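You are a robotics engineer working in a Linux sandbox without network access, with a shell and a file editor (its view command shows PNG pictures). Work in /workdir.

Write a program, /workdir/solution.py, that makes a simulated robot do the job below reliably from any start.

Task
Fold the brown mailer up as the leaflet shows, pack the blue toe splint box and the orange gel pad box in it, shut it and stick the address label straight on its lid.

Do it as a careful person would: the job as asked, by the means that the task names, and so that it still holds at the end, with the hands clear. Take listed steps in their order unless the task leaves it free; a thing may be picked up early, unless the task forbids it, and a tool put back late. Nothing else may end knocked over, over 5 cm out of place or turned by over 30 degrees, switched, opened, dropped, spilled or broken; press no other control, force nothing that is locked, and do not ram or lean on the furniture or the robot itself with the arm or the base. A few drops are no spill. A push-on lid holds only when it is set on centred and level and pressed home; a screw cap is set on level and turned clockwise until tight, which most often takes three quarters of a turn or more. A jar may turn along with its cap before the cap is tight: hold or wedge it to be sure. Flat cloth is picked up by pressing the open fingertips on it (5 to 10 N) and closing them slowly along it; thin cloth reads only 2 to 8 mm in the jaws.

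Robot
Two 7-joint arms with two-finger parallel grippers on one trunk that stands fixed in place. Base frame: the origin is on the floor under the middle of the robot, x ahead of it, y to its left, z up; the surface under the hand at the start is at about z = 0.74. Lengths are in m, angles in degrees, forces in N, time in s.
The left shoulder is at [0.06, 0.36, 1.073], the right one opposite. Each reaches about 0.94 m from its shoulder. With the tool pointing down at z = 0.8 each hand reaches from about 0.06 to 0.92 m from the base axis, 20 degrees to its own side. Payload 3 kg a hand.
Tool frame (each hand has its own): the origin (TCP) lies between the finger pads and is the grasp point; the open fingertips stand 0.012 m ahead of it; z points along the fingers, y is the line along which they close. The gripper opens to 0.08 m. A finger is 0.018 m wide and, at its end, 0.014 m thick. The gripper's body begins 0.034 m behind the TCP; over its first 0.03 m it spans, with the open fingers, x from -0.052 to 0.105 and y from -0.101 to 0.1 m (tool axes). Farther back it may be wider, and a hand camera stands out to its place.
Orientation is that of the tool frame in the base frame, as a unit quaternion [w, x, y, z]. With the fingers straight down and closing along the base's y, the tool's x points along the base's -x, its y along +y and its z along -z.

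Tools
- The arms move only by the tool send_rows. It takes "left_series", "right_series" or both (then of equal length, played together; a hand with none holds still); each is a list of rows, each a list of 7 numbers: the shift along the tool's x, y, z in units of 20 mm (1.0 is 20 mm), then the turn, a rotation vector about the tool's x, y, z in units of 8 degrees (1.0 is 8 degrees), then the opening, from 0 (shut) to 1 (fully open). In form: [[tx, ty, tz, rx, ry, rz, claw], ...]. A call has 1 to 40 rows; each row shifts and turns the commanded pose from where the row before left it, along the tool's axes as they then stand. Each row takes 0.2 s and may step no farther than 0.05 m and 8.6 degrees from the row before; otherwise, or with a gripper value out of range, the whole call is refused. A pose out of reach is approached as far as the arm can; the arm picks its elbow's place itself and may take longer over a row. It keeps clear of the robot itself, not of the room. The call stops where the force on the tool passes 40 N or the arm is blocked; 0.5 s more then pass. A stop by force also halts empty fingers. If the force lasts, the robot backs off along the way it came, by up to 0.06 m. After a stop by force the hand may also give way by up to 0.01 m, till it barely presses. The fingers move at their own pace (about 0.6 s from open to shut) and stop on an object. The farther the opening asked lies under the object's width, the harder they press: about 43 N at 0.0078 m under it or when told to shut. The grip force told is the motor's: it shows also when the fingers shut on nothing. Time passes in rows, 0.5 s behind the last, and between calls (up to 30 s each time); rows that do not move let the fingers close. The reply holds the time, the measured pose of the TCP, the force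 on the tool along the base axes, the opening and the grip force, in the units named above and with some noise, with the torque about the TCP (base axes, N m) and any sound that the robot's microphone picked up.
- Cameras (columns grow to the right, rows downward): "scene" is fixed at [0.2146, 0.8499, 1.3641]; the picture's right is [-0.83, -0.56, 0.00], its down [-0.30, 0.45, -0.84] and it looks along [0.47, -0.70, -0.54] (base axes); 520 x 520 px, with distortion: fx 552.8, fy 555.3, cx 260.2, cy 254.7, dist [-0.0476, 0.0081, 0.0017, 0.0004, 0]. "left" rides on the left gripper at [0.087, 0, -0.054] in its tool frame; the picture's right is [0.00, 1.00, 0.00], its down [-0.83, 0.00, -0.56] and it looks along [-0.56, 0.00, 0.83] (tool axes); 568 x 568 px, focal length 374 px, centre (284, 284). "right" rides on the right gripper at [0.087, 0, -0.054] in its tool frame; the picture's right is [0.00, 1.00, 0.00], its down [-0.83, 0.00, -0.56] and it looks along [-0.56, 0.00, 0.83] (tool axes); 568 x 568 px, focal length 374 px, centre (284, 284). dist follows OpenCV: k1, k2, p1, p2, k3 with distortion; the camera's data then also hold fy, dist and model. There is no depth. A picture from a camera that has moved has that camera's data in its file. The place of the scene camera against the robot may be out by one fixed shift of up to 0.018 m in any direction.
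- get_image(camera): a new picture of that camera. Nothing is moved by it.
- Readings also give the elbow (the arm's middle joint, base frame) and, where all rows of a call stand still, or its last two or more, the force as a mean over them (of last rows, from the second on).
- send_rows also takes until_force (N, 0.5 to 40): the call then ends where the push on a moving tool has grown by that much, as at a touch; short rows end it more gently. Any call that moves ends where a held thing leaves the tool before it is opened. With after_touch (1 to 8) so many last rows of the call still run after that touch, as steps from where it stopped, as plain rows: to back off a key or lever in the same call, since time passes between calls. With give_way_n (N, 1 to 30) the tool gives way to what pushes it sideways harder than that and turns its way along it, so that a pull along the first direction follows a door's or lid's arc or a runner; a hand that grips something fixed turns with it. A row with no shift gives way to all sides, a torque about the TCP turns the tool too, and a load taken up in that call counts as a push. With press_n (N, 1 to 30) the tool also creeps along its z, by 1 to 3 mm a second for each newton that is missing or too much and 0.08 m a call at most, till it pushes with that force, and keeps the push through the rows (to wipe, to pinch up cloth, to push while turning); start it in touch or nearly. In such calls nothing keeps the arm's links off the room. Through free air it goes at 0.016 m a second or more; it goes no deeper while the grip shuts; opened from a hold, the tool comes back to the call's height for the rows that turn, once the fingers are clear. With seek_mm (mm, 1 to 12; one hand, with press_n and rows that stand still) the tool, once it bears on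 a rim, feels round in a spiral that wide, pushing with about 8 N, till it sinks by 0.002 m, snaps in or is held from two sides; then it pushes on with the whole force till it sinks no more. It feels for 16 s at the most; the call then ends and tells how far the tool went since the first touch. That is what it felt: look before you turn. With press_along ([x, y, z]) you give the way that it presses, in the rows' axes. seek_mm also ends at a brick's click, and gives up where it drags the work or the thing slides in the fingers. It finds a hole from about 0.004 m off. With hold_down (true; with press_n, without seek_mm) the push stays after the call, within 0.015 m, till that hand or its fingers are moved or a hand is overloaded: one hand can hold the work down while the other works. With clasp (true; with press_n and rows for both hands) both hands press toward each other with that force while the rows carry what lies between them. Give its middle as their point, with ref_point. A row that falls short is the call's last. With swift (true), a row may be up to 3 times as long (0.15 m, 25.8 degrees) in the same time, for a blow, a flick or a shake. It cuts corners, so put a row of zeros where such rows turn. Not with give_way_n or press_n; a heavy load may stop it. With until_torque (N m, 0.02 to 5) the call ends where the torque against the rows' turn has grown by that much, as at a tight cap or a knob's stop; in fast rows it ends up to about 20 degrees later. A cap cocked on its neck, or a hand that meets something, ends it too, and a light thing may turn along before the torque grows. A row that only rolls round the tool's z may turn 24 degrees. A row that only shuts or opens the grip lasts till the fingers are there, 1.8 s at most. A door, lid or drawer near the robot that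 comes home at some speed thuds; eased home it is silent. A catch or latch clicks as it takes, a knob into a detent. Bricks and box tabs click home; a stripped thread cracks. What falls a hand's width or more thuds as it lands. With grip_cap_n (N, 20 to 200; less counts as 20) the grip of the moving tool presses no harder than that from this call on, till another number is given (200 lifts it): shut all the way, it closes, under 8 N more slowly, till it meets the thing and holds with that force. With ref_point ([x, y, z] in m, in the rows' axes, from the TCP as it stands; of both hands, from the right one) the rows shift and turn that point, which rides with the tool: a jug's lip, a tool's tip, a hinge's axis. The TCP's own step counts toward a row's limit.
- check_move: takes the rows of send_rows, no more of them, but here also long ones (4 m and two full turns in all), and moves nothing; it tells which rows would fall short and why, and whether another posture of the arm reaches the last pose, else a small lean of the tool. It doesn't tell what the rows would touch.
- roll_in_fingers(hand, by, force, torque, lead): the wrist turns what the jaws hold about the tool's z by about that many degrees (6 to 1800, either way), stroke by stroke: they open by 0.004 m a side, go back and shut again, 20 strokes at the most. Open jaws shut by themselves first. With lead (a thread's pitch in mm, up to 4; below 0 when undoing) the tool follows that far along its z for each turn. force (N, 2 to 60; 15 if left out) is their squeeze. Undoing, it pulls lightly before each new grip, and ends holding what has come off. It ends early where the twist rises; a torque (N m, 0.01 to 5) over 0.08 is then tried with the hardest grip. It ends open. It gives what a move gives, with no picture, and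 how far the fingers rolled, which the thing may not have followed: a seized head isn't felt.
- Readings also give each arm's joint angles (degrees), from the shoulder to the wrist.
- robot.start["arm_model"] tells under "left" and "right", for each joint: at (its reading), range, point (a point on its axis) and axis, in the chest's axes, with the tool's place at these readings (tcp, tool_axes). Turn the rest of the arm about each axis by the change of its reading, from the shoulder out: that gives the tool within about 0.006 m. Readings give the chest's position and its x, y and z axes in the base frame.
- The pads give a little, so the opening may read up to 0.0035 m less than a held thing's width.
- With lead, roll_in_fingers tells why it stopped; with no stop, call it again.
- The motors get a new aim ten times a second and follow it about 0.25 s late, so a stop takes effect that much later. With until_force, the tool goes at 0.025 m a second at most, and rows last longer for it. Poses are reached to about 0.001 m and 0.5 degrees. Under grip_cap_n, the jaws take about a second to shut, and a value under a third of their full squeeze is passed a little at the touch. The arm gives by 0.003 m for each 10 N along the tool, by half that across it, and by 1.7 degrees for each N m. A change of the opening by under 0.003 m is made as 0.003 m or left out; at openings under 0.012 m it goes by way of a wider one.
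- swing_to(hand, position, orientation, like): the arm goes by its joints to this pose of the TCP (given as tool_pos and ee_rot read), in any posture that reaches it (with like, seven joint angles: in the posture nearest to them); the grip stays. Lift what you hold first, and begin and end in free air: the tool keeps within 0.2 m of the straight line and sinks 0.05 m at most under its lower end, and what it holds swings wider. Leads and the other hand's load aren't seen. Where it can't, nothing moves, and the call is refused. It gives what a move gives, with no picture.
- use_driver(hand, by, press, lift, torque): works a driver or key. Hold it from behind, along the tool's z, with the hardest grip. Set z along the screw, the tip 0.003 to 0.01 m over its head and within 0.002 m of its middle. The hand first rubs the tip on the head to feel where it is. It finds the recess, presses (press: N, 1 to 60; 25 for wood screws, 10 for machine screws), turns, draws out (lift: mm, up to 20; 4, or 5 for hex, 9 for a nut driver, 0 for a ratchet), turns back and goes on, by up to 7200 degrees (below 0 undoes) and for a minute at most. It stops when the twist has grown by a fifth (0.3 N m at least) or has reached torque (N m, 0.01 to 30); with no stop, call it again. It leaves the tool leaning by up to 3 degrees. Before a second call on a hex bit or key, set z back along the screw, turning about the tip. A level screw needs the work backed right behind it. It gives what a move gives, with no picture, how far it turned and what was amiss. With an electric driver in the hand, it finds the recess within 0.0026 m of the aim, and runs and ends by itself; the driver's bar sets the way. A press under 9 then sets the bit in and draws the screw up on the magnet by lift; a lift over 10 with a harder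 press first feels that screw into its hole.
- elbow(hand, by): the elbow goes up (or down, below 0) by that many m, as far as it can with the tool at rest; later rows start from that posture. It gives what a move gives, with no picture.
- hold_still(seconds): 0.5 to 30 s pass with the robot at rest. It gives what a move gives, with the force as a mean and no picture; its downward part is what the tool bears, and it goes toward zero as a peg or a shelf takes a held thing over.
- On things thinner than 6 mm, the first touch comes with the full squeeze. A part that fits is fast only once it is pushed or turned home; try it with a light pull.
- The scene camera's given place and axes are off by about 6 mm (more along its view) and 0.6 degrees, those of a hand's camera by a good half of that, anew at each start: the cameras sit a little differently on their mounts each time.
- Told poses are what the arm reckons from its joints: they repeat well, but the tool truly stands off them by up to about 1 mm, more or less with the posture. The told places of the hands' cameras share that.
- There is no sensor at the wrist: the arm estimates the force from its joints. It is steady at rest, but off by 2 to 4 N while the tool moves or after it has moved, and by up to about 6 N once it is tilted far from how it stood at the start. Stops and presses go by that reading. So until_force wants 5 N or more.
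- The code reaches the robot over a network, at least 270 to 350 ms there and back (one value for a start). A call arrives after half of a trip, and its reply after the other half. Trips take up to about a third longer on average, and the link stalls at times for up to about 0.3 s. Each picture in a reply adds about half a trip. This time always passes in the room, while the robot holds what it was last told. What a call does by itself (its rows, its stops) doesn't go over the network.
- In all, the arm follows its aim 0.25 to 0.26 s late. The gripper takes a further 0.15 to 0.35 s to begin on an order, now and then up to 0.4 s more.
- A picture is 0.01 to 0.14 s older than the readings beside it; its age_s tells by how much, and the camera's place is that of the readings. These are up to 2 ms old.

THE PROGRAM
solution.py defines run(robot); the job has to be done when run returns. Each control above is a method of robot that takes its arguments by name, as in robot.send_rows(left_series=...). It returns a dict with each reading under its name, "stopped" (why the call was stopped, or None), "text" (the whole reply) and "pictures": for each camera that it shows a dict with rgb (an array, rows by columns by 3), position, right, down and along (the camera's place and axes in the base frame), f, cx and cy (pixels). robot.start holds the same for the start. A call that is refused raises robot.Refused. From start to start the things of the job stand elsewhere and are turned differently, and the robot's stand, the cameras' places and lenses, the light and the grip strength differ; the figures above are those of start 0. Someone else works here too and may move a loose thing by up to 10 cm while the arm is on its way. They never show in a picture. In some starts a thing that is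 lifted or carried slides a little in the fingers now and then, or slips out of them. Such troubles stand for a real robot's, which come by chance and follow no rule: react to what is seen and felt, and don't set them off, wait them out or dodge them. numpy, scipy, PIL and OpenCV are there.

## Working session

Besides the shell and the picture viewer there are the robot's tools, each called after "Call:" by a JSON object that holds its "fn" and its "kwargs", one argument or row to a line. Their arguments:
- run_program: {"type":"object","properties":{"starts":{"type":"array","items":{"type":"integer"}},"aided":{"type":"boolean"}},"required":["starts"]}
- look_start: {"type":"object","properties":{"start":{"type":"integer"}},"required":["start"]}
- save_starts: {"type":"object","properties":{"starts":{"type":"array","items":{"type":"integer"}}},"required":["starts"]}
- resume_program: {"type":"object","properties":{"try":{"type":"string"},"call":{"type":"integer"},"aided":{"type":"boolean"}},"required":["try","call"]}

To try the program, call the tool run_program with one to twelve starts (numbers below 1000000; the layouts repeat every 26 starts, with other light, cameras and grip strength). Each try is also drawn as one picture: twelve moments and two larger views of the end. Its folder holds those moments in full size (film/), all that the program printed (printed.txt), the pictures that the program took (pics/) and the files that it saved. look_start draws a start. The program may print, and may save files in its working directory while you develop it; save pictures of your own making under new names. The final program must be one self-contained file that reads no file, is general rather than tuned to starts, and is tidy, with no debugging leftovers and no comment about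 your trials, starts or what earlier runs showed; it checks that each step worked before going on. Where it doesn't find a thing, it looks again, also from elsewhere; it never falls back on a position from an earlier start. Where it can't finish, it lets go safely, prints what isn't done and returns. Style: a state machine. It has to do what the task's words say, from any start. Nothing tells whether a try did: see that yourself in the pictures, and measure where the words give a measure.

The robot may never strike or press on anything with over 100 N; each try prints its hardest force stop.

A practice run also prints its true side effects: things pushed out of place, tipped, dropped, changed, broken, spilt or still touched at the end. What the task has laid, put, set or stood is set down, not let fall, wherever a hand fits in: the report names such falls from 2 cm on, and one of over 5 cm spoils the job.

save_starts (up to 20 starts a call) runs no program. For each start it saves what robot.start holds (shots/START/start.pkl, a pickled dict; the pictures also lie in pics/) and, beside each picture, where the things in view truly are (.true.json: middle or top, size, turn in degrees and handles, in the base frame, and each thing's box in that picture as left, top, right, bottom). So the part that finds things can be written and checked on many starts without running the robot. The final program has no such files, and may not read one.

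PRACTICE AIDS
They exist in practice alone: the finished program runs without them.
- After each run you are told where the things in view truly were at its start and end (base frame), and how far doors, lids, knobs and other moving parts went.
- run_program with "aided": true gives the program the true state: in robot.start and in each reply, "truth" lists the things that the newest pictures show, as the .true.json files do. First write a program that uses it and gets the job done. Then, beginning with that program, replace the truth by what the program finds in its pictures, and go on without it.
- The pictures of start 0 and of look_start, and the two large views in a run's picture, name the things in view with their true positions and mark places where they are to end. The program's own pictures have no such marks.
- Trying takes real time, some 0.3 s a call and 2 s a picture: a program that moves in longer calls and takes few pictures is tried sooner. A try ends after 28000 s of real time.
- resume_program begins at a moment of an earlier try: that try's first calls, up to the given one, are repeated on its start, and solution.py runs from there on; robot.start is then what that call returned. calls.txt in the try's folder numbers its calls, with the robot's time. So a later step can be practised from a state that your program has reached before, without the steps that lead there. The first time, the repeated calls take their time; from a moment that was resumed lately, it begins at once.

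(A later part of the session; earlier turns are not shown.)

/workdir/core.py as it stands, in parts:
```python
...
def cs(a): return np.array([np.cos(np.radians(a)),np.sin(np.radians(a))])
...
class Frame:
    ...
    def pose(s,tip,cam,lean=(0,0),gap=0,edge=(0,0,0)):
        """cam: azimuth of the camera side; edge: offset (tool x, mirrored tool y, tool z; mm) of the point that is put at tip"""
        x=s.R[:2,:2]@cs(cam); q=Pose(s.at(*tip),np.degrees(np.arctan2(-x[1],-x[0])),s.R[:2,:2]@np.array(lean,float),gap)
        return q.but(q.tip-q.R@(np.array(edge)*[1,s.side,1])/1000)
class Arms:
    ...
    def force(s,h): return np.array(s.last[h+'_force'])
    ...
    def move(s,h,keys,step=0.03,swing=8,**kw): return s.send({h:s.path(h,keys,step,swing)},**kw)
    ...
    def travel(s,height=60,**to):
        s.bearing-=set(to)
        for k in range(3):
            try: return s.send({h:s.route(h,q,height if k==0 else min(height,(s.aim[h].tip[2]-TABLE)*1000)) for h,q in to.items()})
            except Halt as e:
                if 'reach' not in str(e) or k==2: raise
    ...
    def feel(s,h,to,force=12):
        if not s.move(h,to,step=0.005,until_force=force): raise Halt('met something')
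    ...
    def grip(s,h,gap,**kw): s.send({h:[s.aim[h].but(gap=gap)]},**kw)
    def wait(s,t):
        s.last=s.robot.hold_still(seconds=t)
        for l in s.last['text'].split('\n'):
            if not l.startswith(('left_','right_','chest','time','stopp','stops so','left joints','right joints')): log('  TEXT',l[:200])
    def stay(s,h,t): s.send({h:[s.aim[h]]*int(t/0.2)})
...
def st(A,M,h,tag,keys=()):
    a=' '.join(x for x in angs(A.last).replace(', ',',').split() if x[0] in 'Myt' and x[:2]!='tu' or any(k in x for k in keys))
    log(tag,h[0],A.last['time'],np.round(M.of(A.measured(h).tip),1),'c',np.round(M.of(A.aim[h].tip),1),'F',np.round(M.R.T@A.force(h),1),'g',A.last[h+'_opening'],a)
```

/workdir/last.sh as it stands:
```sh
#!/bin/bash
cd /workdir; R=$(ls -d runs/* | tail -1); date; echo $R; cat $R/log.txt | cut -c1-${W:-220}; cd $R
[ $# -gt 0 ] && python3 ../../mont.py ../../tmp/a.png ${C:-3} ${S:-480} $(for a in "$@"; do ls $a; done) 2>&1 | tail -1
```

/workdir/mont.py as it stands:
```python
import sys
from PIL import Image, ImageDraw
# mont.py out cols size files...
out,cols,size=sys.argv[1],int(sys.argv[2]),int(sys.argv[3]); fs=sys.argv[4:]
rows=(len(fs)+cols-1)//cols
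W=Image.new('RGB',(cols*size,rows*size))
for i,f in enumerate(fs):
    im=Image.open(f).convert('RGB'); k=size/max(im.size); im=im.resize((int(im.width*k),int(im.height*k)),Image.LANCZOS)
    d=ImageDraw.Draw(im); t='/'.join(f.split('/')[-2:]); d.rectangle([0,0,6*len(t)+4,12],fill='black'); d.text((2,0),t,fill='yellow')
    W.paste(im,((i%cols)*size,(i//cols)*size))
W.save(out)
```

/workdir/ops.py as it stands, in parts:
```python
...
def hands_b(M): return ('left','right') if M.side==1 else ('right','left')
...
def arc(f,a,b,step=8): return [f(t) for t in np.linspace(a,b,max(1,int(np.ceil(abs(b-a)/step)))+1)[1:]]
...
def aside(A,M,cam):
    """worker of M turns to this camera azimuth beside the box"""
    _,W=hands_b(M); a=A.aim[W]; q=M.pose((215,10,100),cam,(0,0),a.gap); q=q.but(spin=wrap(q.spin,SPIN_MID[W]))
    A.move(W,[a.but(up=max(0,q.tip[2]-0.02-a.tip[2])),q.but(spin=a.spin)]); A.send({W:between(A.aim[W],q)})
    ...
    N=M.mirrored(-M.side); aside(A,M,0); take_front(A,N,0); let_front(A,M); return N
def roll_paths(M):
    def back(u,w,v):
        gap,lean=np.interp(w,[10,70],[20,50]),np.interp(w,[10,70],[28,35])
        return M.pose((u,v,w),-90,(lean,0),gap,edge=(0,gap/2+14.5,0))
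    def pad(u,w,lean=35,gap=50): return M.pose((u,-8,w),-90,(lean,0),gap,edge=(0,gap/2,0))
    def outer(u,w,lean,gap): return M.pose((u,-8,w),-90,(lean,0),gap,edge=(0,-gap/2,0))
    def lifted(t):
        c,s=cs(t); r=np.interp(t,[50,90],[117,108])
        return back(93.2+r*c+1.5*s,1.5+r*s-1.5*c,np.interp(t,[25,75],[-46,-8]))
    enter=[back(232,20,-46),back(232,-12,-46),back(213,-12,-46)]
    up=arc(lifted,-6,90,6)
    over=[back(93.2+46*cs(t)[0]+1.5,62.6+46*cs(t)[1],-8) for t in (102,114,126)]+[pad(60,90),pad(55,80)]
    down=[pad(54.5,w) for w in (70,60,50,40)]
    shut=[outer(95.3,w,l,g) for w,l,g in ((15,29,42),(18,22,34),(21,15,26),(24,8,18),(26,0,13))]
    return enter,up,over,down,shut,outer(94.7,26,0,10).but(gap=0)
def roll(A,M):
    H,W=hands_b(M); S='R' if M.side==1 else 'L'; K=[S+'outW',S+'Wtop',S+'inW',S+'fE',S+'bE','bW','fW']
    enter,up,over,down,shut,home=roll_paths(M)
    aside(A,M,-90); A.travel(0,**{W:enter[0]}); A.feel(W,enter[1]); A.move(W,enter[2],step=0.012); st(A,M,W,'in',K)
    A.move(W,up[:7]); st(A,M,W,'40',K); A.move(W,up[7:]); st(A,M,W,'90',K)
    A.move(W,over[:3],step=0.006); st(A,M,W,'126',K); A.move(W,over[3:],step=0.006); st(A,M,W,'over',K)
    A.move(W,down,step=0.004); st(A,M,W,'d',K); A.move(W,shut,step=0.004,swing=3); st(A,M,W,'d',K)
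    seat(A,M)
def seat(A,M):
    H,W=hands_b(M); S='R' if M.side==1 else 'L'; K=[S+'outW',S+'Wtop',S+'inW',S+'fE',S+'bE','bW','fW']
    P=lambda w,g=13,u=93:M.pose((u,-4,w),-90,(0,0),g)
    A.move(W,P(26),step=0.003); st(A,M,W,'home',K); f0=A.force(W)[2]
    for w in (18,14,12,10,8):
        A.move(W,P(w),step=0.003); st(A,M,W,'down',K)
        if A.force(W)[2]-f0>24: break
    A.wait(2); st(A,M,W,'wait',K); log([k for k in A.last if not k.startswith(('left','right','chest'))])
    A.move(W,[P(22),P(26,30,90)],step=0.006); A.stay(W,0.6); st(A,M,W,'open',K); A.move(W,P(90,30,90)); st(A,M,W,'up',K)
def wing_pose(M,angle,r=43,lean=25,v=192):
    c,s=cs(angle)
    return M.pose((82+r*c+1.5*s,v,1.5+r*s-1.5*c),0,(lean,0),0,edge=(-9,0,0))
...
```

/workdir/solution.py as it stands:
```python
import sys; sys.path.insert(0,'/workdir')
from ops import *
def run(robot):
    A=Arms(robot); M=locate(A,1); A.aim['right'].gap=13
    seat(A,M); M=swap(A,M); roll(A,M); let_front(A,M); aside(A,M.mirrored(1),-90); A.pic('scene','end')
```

Call:
{"fn": "resume_program", "kwargs": {
  "try": "042_start9",
  "call": 158,
  "aided": true
}}

```text
start 9: the program crashed; ended at 466 s after 3 calls; force stops 0; side effects: parcel front is still touched; parcel right side is still touched; parcel right inner is still touched; picture: runs/043_start9/film.png
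truly, at the start (base frame, m): brown mailer middle [0.536, 0.162, 0.741], turned -81.0 degrees; blue toe splint box middle [0.604, 0.457, 0.749], turned 46.0 degrees; brown mailer inside top [0.54, 0.163, 0.743], turned -81.0 degrees; orange gel pad box middle [0.804, 0.395, 0.748], turned 15.0 degrees; address label middle [0.719, -0.194, 0.815], turned -58.0 degrees; brown mailer left inner wall middle [0.507, 0.351, 0.741], turned to 0.0 degrees (shut 90.0, open 0.0); brown mailer left wall top middle [0.512, 0.318, 0.741], turned to 0.0 degrees (shut 90.0, open 0.0); brown mailer left outer wall middle [0.517, 0.285, 0.741], turned to -0.0 degrees (shut 90.0, open 0.0); brown mailer left back ear middle [0.603, 0.289, 0.741], turned to 0.0 degrees (shut 90.0, open 0.0); brown mailer left front ear middle [0.434, 0.263, 0.741], turned to -0.0 degrees (shut 90.0, open 0.0); brown mailer right inner wall middle [0.565, -0.027, 0.741], turned to 0.0 degrees (shut 90.0, open 0.0); brown mailer right wall top middle [0.56, 0.006, 0.741], turned to 0.0 degrees (shut 90.0, open 0.0); brown mailer right outer wall middle [0.555, 0.04, 0.741], turned to -0.0 degrees (shut 90.0, open 0.0); brown mailer right back ear middle [0.638, 0.062, 0.741], turned to 0.0 degrees (shut 90.0, open 0.0); brown mailer left lid wing middle [0.691, 0.292, 0.741], turned to 0.0 degrees (shut 90.0, open 0.0); label feeder middle [0.755, -0.172, 0.777], turned -58.0 degrees
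truly, at the end (base frame, m): brown mailer middle [0.431, 0.077, 0.742], turned -90.0 degrees; blue toe splint box middle [0.604, 0.457, 0.749], turned 46.0 degrees; brown mailer inside top [0.435, 0.077, 0.743], turned -90.0 degrees; orange gel pad box middle [0.804, 0.395, 0.748], turned 15.0 degrees; address label middle [0.719, -0.194, 0.815], turned -58.0 degrees; brown mailer right outer wall middle [0.431, -0.016, 0.772], turned to 90.4 degrees (shut 90.0, open 0.0); brown mailer right inner wall middle [0.431, -0.008, 0.777], turned to 120.8 degrees (shut 90.0, open 0.0); brown mailer right front ear middle [0.397, -0.013, 0.773], turned to 89.9 degrees (shut 90.0, open 0.0); brown mailer right wall top middle [0.431, -0.013, 0.805], turned to 54.4 degrees (shut 90.0, open 0.0); brown mailer left front ear middle [0.396, 0.169, 0.773], turned to 86.2 degrees (shut 90.0, open 0.0); brown mailer right back ear middle [0.468, -0.013, 0.774], turned to 89.9 degrees (shut 90.0, open 0.0); brown mailer front wall middle [0.371, 0.077, 0.772], turned to 84.1 degrees (shut 90.0, open 0.0); brown mailer left outer wall middle [0.43, 0.201, 0.742], turned to 0.4 degrees (shut 90.0, open 0.0); brown mailer left back ear middle [0.467, 0.171, 0.774], turned to 81.2 degrees (shut 90.0, open 0.0); brown mailer back wall middle [0.492, 0.077, 0.772], turned to 80.7 degrees (shut 90.0, open 0.0); brown mailer left wall top middle [0.43, 0.235, 0.742], turned to -0.0 degrees (shut 90.0, open 0.0)
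truly, parts that move: brown mailer left inner wall turns from 90 (shut) to 0 (open) degrees: 0 at the start, 0 to 0 on the way, -0 at the end; brown mailer left wall top turns from 90 (shut) to 0 (open) degrees: 0 at the start, 0 to 0 on the way, -0 at the end; brown mailer left outer wall turns from 90 (shut) to 0 (open) degrees: -0 at the start, -0 to 0.4 on the way, 0.4 at the end; brown mailer left back ear turns from 90 (shut) to 0 (open) degrees: 0 at the start, 0 to 81.3 on the way, 81.2 at the end; brown mailer left front ear turns from 90 (shut) to 0 (open) degrees: -0 at the start, -0 to 86.2 on the way, 86.2 at the end; brown mailer right inner wall turns from 90 (shut) to 0 (open) degrees: 0 at the start, 0 to 121.5 on the way, 120.8 at the end; brown mailer right wall top turns from 90 (shut) to 0 (open) degrees: 0 at the start, 0 to 60.8 on the way, 54.4 at the end; brown mailer right outer wall turns from 90 (shut) to 0 (open) degrees: -0 at the start, -0 to 91.3 on the way, 90.4 at the end
Traceback (most recent call last):
  File "solution.py", line 5, in run
    seat(A,M); M=swap(A,M); roll(A,M); let_front(A,M); aside(A,M.mirrored(1),-90); A.pic('scene','end')
    ~~~~^^^^^
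  File "/workdir/ops.py", line 123, in seat
    A.move(W,P(w),step=0.003); st(A,M,W,'down',K)
    ~~~~~~^^^^^^^^^^^^^^^^^^^
  File "/workdir/core.py", line 77, in move
    def move(s,h,keys,step=0.03,swing=8,**kw): return s.send({h:s.path(h,keys,step,swing)},**kw)
                                                      ~~~~~~^^^^^^^^^^^^^^^^^^^^^^^^^^^^^^^^^^^^
  File "/workdir/core.py", line 69, in send
    if 'limit' in s.last['stopped'] or not('until_force' in kw): raise Halt(s.last['stopped'])
                                                                 ^^^^^^^^^^^^^^^^^^^^^^^^^^^^^
core.Halt: stopped in row 1 (right hand): the held thing left the tool; the commanded pose is now the measured one
```

```bash
cd /workdir && ./last.sh
```

```text
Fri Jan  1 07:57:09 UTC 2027
runs/043_start9
home r 463.2 [89.1 -6.4 27. ] c [93. -4. 26.] F [-13.5  -8.1   1. ] g 0.0143 M[0.432,0.077,0.742] y-89 t0 bW=79.4 fW=84.3 RbE=89.6 RfE=89.5 RinW=115.9 RoutW=89.8 RWtop=55.6
down r 464.7 [90.4 -4.6 21.5] c [93. -4. 18.] F [-9.8 -5.2  4.7] g 0.0132 M[0.431,0.078,0.742] y-89 t0 bW=80.2 fW=84.1 RbE=90 RfE=89.8 RinW=121.5 RoutW=90.3 RWtop=53.3
STOP stopped in row 1 (right hand): the held thing left the tool; the commanded pose is now the
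```

```bash
cd /workdir && python3 - <<'EOF'
s=open('ops.py').read()
a=s.index("def roll_paths"); b=s.index('def wing_pose')
s=s[:a]+'''def roll_paths(M):
    def back(u,w,v):
        gap,lean=np.interp(w,[10,70],[20,50]),np.interp(w,[10,70],[28,35])
        return M.pose((u,v,w),-90,(lean,0),gap,edge=(0,gap/2+14.5,0))
    def pad(u,w,lean,gap): return M.pose((u,-6,w),-90,(lean,0),gap,edge=(0,gap/2,0))
    def lifted(t):
        c,s=cs(t); r=np.interp(t,[50,90],[117,108])
        return back(93.2+r*c+1.5*s,1.5+r*s-1.5*c,np.interp(t,[25,75],[-46,-8]))
    enter=[back(232,20,-46),back(232,-12,-46),back(213,-12,-46)]
    up=arc(lifted,-6,90,6)
    over=[back(93.2+46*cs(t)[0]+1.5,62.6+46*cs(t)[1],-8) for t in (102,114,126)]
    down=[pad(*k) for k in ((64,90,33,46),(61,78,28,42),(59,66,22,41),(58,53,14,40),(60,42,7,36),(66,32,2,29),(72,27,0,23),(77,25,0,18))]
    return enter,up,over,down
def roll(A,M):
    H,W=hands_b(M); S='R' if M.side==1 else 'L'; K=[S+'outW',S+'Wtop',S+'inW',S+'fE',S+'bE','bW','fW']
    enter,up,over,down=roll_paths(M)
    aside(A,M,-90); A.travel(0,**{W:enter[0]}); A.feel(W,enter[1]); A.move(W,enter[2],step=0.012); st(A,M,W,'in',K)
    A.move(W,up); st(A,M,W,'90',K)
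    A.move(W,over,step=0.006); st(A,M,W,'126',K)
    seat(A,M)
def seat(A,M):
    H,W=hands_b(M); S='R' if M.side==1 else 'L'; K=[S+'outW',S+'Wtop',S+'inW',S+'fE',S+'bE','bW','fW']
    for q in roll_paths(M)[3]: A.move(W,q,step=0.003,swing=3); st(A,M,W,'d',K)
    P=lambda w,g=18,u=87.5:M.pose((u,-4,w),-90,(0,0),g)
    f0=A.force(W)[2]
    for w in (19,15,13,11):
        A.move(W,P(w),step=0.003); st(A,M,W,'down',K)
        if A.force(W)[2]-f0>15: break
    A.move(W,P(w,12,90),step=0.001); A.stay(W,0.6); st(A,M,W,'12',K)
    A.grip(W,0); A.wait(2); st(A,M,W,'pinch',K); log([k for k in A.last if not k.startswith(('left','right','chest'))])
    A.grip(W,24); A.move(W,P(30,24,90),step=0.006); st(A,M,W,'open',K); A.move(W,P(90,24,90)); st(A,M,W,'up',K)
'''+s[b:]
open('ops.py','w').write(s)
EOF
sed -i "s/; A.aim\['right'\].gap=13//" solution.py
```

```text
(no output)
```

Call:
{"fn": "resume_program", "kwargs": {
  "try": "042_start9",
  "call": 155,
  "aided": true
}}

```text
start 9: the program crashed; ended at 475 s after 13 calls; force stops 0; side effects: parcel front is still touched; parcel right side is still touched; parcel right inner is still touched; parcel right roll is still touched; picture: runs/044_start9/film.png
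truly, at the start (base frame, m): brown mailer middle [0.536, 0.162, 0.741], turned -81.0 degrees; blue toe splint box middle [0.604, 0.457, 0.749], turned 46.0 degrees; brown mailer inside top [0.54, 0.163, 0.743], turned -81.0 degrees; orange gel pad box middle [0.804, 0.395, 0.748], turned 15.0 degrees; address label middle [0.719, -0.194, 0.815], turned -58.0 degrees; brown mailer left inner wall middle [0.507, 0.351, 0.741], turned to 0.0 degrees (shut 90.0, open 0.0); brown mailer left wall top middle [0.512, 0.318, 0.741], turned to 0.0 degrees (shut 90.0, open 0.0); brown mailer left outer wall middle [0.517, 0.285, 0.741], turned to -0.0 degrees (shut 90.0, open 0.0); brown mailer left back ear middle [0.603, 0.289, 0.741], turned to 0.0 degrees (shut 90.0, open 0.0); brown mailer left front ear middle [0.434, 0.263, 0.741], turned to -0.0 degrees (shut 90.0, open 0.0); brown mailer right inner wall middle [0.565, -0.027, 0.741], turned to 0.0 degrees (shut 90.0, open 0.0); brown mailer right wall top middle [0.56, 0.006, 0.741], turned to 0.0 degrees (shut 90.0, open 0.0); brown mailer right outer wall middle [0.555, 0.04, 0.741], turned to -0.0 degrees (shut 90.0, open 0.0); brown mailer right back ear middle [0.638, 0.062, 0.741], turned to 0.0 degrees (shut 90.0, open 0.0); brown mailer left lid wing middle [0.691, 0.292, 0.741], turned to 0.0 degrees (shut 90.0, open 0.0); label feeder middle [0.755, -0.172, 0.777], turned -58.0 degrees
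truly, at the end (base frame, m): brown mailer middle [0.429, 0.08, 0.742], turned -90.0 degrees; blue toe splint box middle [0.604, 0.457, 0.749], turned 46.0 degrees; brown mailer inside top [0.433, 0.08, 0.743], turned -90.0 degrees; orange gel pad box middle [0.804, 0.395, 0.748], turned 15.0 degrees; address label middle [0.719, -0.194, 0.815], turned -58.0 degrees; brown mailer right outer wall middle [0.429, -0.014, 0.772], turned to 90.0 degrees (shut 90.0, open 0.0); brown mailer right inner wall middle [0.429, -0.006, 0.776], turned to 112.3 degrees (shut 90.0, open 0.0); brown mailer right front ear middle [0.395, -0.011, 0.773], turned to 89.6 degrees (shut 90.0, open 0.0); brown mailer right wall top middle [0.429, -0.011, 0.804], turned to 63.7 degrees (shut 90.0, open 0.0); brown mailer left front ear middle [0.394, 0.171, 0.773], turned to 86.2 degrees (shut 90.0, open 0.0); brown mailer right back ear middle [0.465, -0.01, 0.774], turned to 90.1 degrees (shut 90.0, open 0.0); brown mailer front wall middle [0.369, 0.079, 0.772], turned to 84.7 degrees (shut 90.0, open 0.0); brown mailer left outer wall middle [0.428, 0.204, 0.742], turned to 0.3 degrees (shut 90.0, open 0.0); brown mailer left back ear middle [0.465, 0.173, 0.774], turned to 81.2 degrees (shut 90.0, open 0.0); brown mailer back wall middle [0.49, 0.08, 0.772], turned to 81.3 degrees (shut 90.0, open 0.0); brown mailer left wall top middle [0.428, 0.237, 0.742], turned to -0.0 degrees (shut 90.0, open 0.0)
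truly, parts that move: brown mailer left inner wall turns from 90 (shut) to 0 (open) degrees: 0 at the start, 0 to 0 on the way, -0 at the end; brown mailer left wall top turns from 90 (shut) to 0 (open) degrees: 0 at the start, 0 to 0 on the way, -0 at the end; brown mailer left outer wall turns from 90 (shut) to 0 (open) degrees: -0 at the start, -0 to 0.3 on the way, 0.3 at the end; brown mailer left back ear turns from 90 (shut) to 0 (open) degrees: 0 at the start, 0 to 81.3 on the way, 81.2 at the end; brown mailer left front ear turns from 90 (shut) to 0 (open) degrees: -0 at the start, -0 to 86.2 on the way, 86.2 at the end; brown mailer right inner wall turns from 90 (shut) to 0 (open) degrees: 0 at the start, 0 to 112.5 on the way, 112.3 at the end; brown mailer right wall top turns from 90 (shut) to 0 (open) degrees: 0 at the start, 0 to 69.5 on the way, 63.7 at the end; brown mailer right outer wall turns from 90 (shut) to 0 (open) degrees: -0 at the start, -0 to 91.5 on the way, 90 at the end
Traceback (most recent call last):
  File "solution.py", line 5, in run
    seat(A,M); M=swap(A,M); roll(A,M); let_front(A,M); aside(A,M.mirrored(1),-90); A.pic('scene','end')
    ~~~~^^^^^
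  File "/workdir/ops.py", line 123, in seat
    A.move(W,P(w,12,90),step=0.001); A.stay(W,0.6); st(A,M,W,'12',K)
    ~~~~~~^^^^^^^^^^^^^^^^^^^^^^^^^
  File "/workdir/core.py", line 77, in move
    def move(s,h,keys,step=0.03,swing=8,**kw): return s.send({h:s.path(h,keys,step,swing)},**kw)
                                                      ~~~~~~^^^^^^^^^^^^^^^^^^^^^^^^^^^^^^^^^^^^
  File "/workdir/core.py", line 69, in send
    if 'limit' in s.last['stopped'] or not('until_force' in kw): raise Halt(s.last['stopped'])
                                                                 ^^^^^^^^^^^^^^^^^^^^^^^^^^^^^
core.Halt: stopped in row 3 (right hand): the held thing left the tool; the commanded pose is now the measured one
```

```bash
cd /workdir && ./last.sh | sed 's/M\[.*t[0-9] //'
```

```text
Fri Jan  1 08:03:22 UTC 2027
runs/044_start9
d r 454.8 [84.1 -5.9 77.1] c [83.3 -6.  77.5] F [ 2.2 -2.3  1.3] g 0.0462 fW=83.9 RbE=95.4 RfE=103.8 RinW=12.1 RoutW=91.5 RWtop=38.3
d r 456.5 [79.8 -5.8 68.8] c [79.5 -6.  68.1] F [ 0.5 -1.6  3.1] g 0.0431 bW=76.6 fW=84.4 RbE=95.4 RfE=92.2 RinW=12.8 RoutW=90.6 RWtop=55.1
d r 458.7 [77.9 -5.5 59.2] c [78.  -6.  58.3] F [-0.3 -2.5  2.8] g 0.0405 bW=77.2 fW=84.5 RbE=95.9 RfE=89.4 RinW=21.1 RoutW=89 RWtop=69.5
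d r 460.4 [77.4 -5.2 50.5] c [77.4 -6.  48.2] F [ 0.3 -1.4  4.3] g 0.0403 bW=77.5 fW=84.6 RbE=97.7 RfE=91.6 RinW=46.5 RoutW=90.5 RWtop=64.8
d r 461.9 [77.3 -6.  40.6] c [77.9 -6.  39.8] F [-0.  -0.8  2.7] g 0.0374 bW=77.5 fW=84.7 RbE=93.9 RfE=89.5 RinW=69.2 RoutW=89.8 RWtop=60.8
d r 463.8 [80.6 -5.2 32.6] c [80.5 -6.  31.5] F [1.6 0.1 4.4] g 0.0286 bW=77.9 fW=84.8 RbE=92.5 RfE=89.7 RinW=94.6 RoutW=90.1 RWtop=54.7
d r 465.7 [83.8 -5.2 30.7] c [83.5 -6.  27. ] F [ 3.9 -1.5 11. ] g 0.0213 bW=78.4 fW=84.9 RbE=91.6 RfE=89.8 RinW=108.1 RoutW=90.3 RWtop=51.1
d r 467.4 [85.3 -5.2 29. ] c [86. -6. 25.] F [ 1.2 -2.6 12. ] g 0.0194 bW=79 fW=84.9 RbE=90.1 RfE=89.5 RinW=111.2 RoutW=89.8 RWtop=52.5
down r 468.9 [85.9 -3.7 21.7] c [87.5 -4.  19. ] F [-0.1 -2.7  7.9] g 0.0187 bW=79.5 fW=84.8 RbE=89.4 RfE=89.5 RinW=112.5 RoutW=89.5 RWtop=54.7
down r 470.2 [86.2 -3.4 21.1] c [87.5 -4.  15. ] F [ 3.5 -5.  16.8] g 0.0189 bW=80 fW=84.8 RbE=89.4 RfE=89.4 RinW=111.6 RoutW=89.5 RWtop=55.6
down r 471.2 [86.4 -3.2 20.9] c [87.5 -4.  13. ] F [ 0.9 -4.1 18.3] g 0.0189 bW=80.3 fW=84.7 RbE=89.4 RfE=89.4 RinW=110.1 RoutW=89.5 RWtop=57.5
down r 472.3 [86.2 -3.  20.7] c [87.5 -4.  11. ] F [ 4.  -7.2 24.3] g 0.0191 bW=80.6 fW=84.6 RbE=89.4 RfE=89.4 RinW=108 RoutW=89.4 RWtop=59.7
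STOP stopped in row 3 (right hand): the held thing left the tool; the commanded pose is now the
```

```bash
cd /workdir && ls && cat core.py && cat solution.py
```

```text
__pycache__
core.py
d1.py
d2.py
d3.py
d4.py
geom.py
last.sh
lib.py
mont.py
ops.py
pics
rect.py
runs
shots
solution.py
start0
tmp
import numpy as np, cv2, pickle
from scipy.spatial.transform import Rotation as Rot
from lib import log, angs, tr
TABLE=0.74
HANDS=('left','right')
UP=np.array([0,0,1.])
DOWN=np.diag([-1.,1,-1])
def unit(v):
    v=np.asarray(v,float); return v/np.linalg.norm(v)
def turn(rv): return Rot.from_rotvec(np.radians(rv)).as_matrix()
def wrap(a,mid=0): return (a-mid+180)%360-180+mid
def cs(a): return np.array([np.cos(np.radians(a)),np.sin(np.radians(a))])
def attitude(spin,lean):
    return turn([-lean[1],lean[0],0])@turn([0,0,spin])@DOWN
def spin_lean(R):
    b=-R[:,2]; n=np.hypot(b[0],b[1]); lean=b[:2]/max(n,1e-9)*np.degrees(np.arctan2(n,b[2]))
    x=turn([lean[1],-lean[0],0])@R[:,0]
    return np.degrees(np.arctan2(-x[1],-x[0])),lean
SPIN_MID={'left':-60,'right':60}
class Halt(Exception): pass
class Pose:
    """fingertip point, spin, lean, gap (mm)"""
    def __init__(s,tip,spin,lean=(0,0),gap=0): s.tip=np.array(tip,float); s.spin=spin; s.lean=np.array(lean,float); s.gap=gap; s.R=attitude(spin,s.lean); s.p=s.tip-0.012*s.R[:,2]
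    def but(s,tip=None,spin=None,lean=None,gap=None,up=0):
        return Pose((s.tip if tip is None else np.asarray(tip))+UP*up,s.spin if spin is None else spin,s.lean if lean is None else lean,s.gap if gap is None else gap)
    def t(s): return (s.p,s.R,s.gap/80)
def between(a,b,step=0.03,swing=8,n=None):
    ang=np.hypot(b.spin-a.spin,np.linalg.norm(b.lean-a.lean))
    n=n or max(1,int(np.ceil(max(np.linalg.norm(b.tip-a.tip)/step,ang/swing))))
    return [Pose(a.tip+(b.tip-a.tip)*k,a.spin+(b.spin-a.spin)*k,a.lean+(b.lean-a.lean)*k,a.gap+(b.gap-a.gap)*k) for k in np.arange(1,n+1)/n]
class Frame:
    def __init__(s,c,yaw,side=1):
        s.c=np.array([c[0],c[1],TABLE]); s.yaw=yaw; s.side=side; s.R=turn([0,0,yaw])@np.diag([side,1.,1])
    def at(s,u,v,w=0): return s.c+s.R@np.array([u,v,w])/1000
    def of(s,p): return s.R.T@(p-s.c)*1000
    def mirrored(s,side): return Frame(s.c,s.yaw,side)
    def pose(s,tip,cam,lean=(0,0),gap=0,edge=(0,0,0)):
        """cam: azimuth of the camera side; edge: offset (tool x, mirrored tool y, tool z; mm) of the point that is put at tip"""
        x=s.R[:2,:2]@cs(cam); q=Pose(s.at(*tip),np.degrees(np.arctan2(-x[1],-x[0])),s.R[:2,:2]@np.array(lean,float),gap)
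        return q.but(q.tip-q.R@(np.array(edge)*[1,s.side,1])/1000)
class Arms:
    def __init__(s,robot):
        s.robot=robot; s.last=robot.start; s.aim={}; s.bearing=set()
        for h in HANDS: s.aim[h]=s.measured(h)
    def measured(s,h):
        q=s.last[h+'_ee_rot']; R=Rot.from_quat([*q[1:],q[0]]).as_matrix(); spin,lean=spin_lean(R)
        return Pose(np.array(s.last[h+'_tool_pos'])+0.012*R[:,2],wrap(spin,s.aim[h].spin if h in s.aim else SPIN_MID[h]),lean,s.aim[h].gap if h in s.aim else (0 if s.last[h+'_grasp_force']>10 else s.last[h+'_opening']*1000))
    def force(s,h): return np.array(s.last[h+'_force'])
    def rows(s,h,path):
        a=s.aim[h]; out=[]
        for b in path:
            out.append([float(x) for x in (*(a.R.T@(b.p-a.p)/0.02),*(np.degrees(Rot.from_matrix(a.R.T@b.R).as_rotvec())/8),np.clip(b.gap/80,0,1))]); a=b
        return out
    def send(s,paths,**kw):
        paths={**{h:[s.aim[h]] for h in s.bearing},**paths}
        n=max(len(v) for v in paths.values())
        paths={h:list(v)+[v[-1]]*(n-len(v)) for h,v in paths.items()}
        for i in range(0,n,40):
            s.last=s.robot.send_rows(**{h+'_series':s.rows(h,v[i:i+40]) for h,v in paths.items()},**kw)
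            short=[k for k in s.last if 'reach' in k]
            for l in s.last['text'].split('\n'):
                if not l.startswith(('left_','right_','chest','time','stopp','stops so','left joints','right joints')): log('  TEXT',l[:200])
            for h,v in paths.items():
                s.aim[h]=v[i:i+40][-1]
                if short or s.last['stopped'] or 'press_n' in kw: s.aim[h]=s.measured(h)
            if short: raise Halt(short[0])
            if s.last['stopped']:
                log('STOP',s.last['stopped'][:90])
                if 'limit' in s.last['stopped'] or not('until_force' in kw): raise Halt(s.last['stopped'])
                return False
        return True
    def path(s,h,keys,step=0.03,swing=8,start=None):
        a=start or s.aim[h]; out=[]
        for b in keys if isinstance(keys,list) else [keys]:
            b=b.but(spin=wrap(b.spin,a.spin)); out+=between(a,b,step,swing); a=b
        return out
    def move(s,h,keys,step=0.03,swing=8,**kw): return s.send({h:s.path(h,keys,step,swing)},**kw)
    def route(s,h,to,height):
        a=s.aim[h]; z=TABLE+height/1000; to=to.but(spin=wrap(to.spin,SPIN_MID[h]))
        a1=a.but(up=max(0,z-a.tip[2])); b1=to.but(up=max(0,z-to.tip[2]))
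        out=between(a,a1,0.035) if a1.tip[2]>a.tip[2]+1e-4 else []
        out+=between(a1,b1,0.04)
        return out+(between(b1,to,0.025) if b1.tip[2]>to.tip[2]+1e-4 else [])
    def travel(s,height=60,**to):
        s.bearing-=set(to)
        for k in range(3):
            try: return s.send({h:s.route(h,q,height if k==0 else min(height,(s.aim[h].tip[2]-TABLE)*1000)) for h,q in to.items()})
            except Halt as e:
                if 'reach' not in str(e) or k==2: raise
    def press(s,h,force=20,gap=5):
        f0=s.force(h)[2]; s.bearing.add(h); s.move(h,s.aim[h].but(up=-(gap+force/3)/1000),step=0.006)
        for _ in range(2):
            miss=force-(s.force(h)[2]-f0)
            if abs(miss)<3: break
            s.move(h,s.aim[h].but(up=-miss/3000),step=0.006)
    def feel(s,h,to,force=12):
        if not s.move(h,to,step=0.005,until_force=force): raise Halt('met something')
    def lift(s,h,up=20):
        s.bearing.discard(h); s.move(h,s.aim[h].but(up=up/1000),step=0.012); s.sync(h)
    def sync(s,h):
        m=s.measured(h)
        if np.linalg.norm(m.tip-s.aim[h].tip)>0.0012: log('  sync',h,np.round((m.tip-s.aim[h].tip)*1000,1)); s.aim[h]=m
    def grip(s,h,gap,**kw): s.send({h:[s.aim[h].but(gap=gap)]},**kw)
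    def wait(s,t):
        s.last=s.robot.hold_still(seconds=t)
        for l in s.last['text'].split('\n'):
            if not l.startswith(('left_','right_','chest','time','stopp','stops so','left joints','right joints')): log('  TEXT',l[:200])
    def stay(s,h,t): s.send({h:[s.aim[h]]*int(t/0.2)})
    def pic(s,cam,name=None):
        r=s.robot.get_image(camera=cam); p=r['pictures'][cam]; s.seen=r
        if name: pickle.dump((p,r.get('truth')),open(name+'.pkl','wb')); cv2.imwrite(name+'.png',p['rgb'][:,:,::-1])
        return p
def st(A,M,h,tag,keys=()):
    a=' '.join(x for x in angs(A.last).replace(', ',',').split() if x[0] in 'Myt' and x[:2]!='tu' or any(k in x for k in keys))
    log(tag,h[0],A.last['time'],np.round(M.of(A.measured(h).tip),1),'c',np.round(M.of(A.aim[h].tip),1),'F',np.round(M.R.T@A.force(h),1),'g',A.last[h+'_opening'],a)
import sys; sys.path.insert(0,'/workdir')
from ops import *
def run(robot):
    A=Arms(robot); M=locate(A,1)
    seat(A,M); M=swap(A,M); roll(A,M); let_front(A,M); aside(A,M.mirrored(1),-90); A.pic('scene','end')
```

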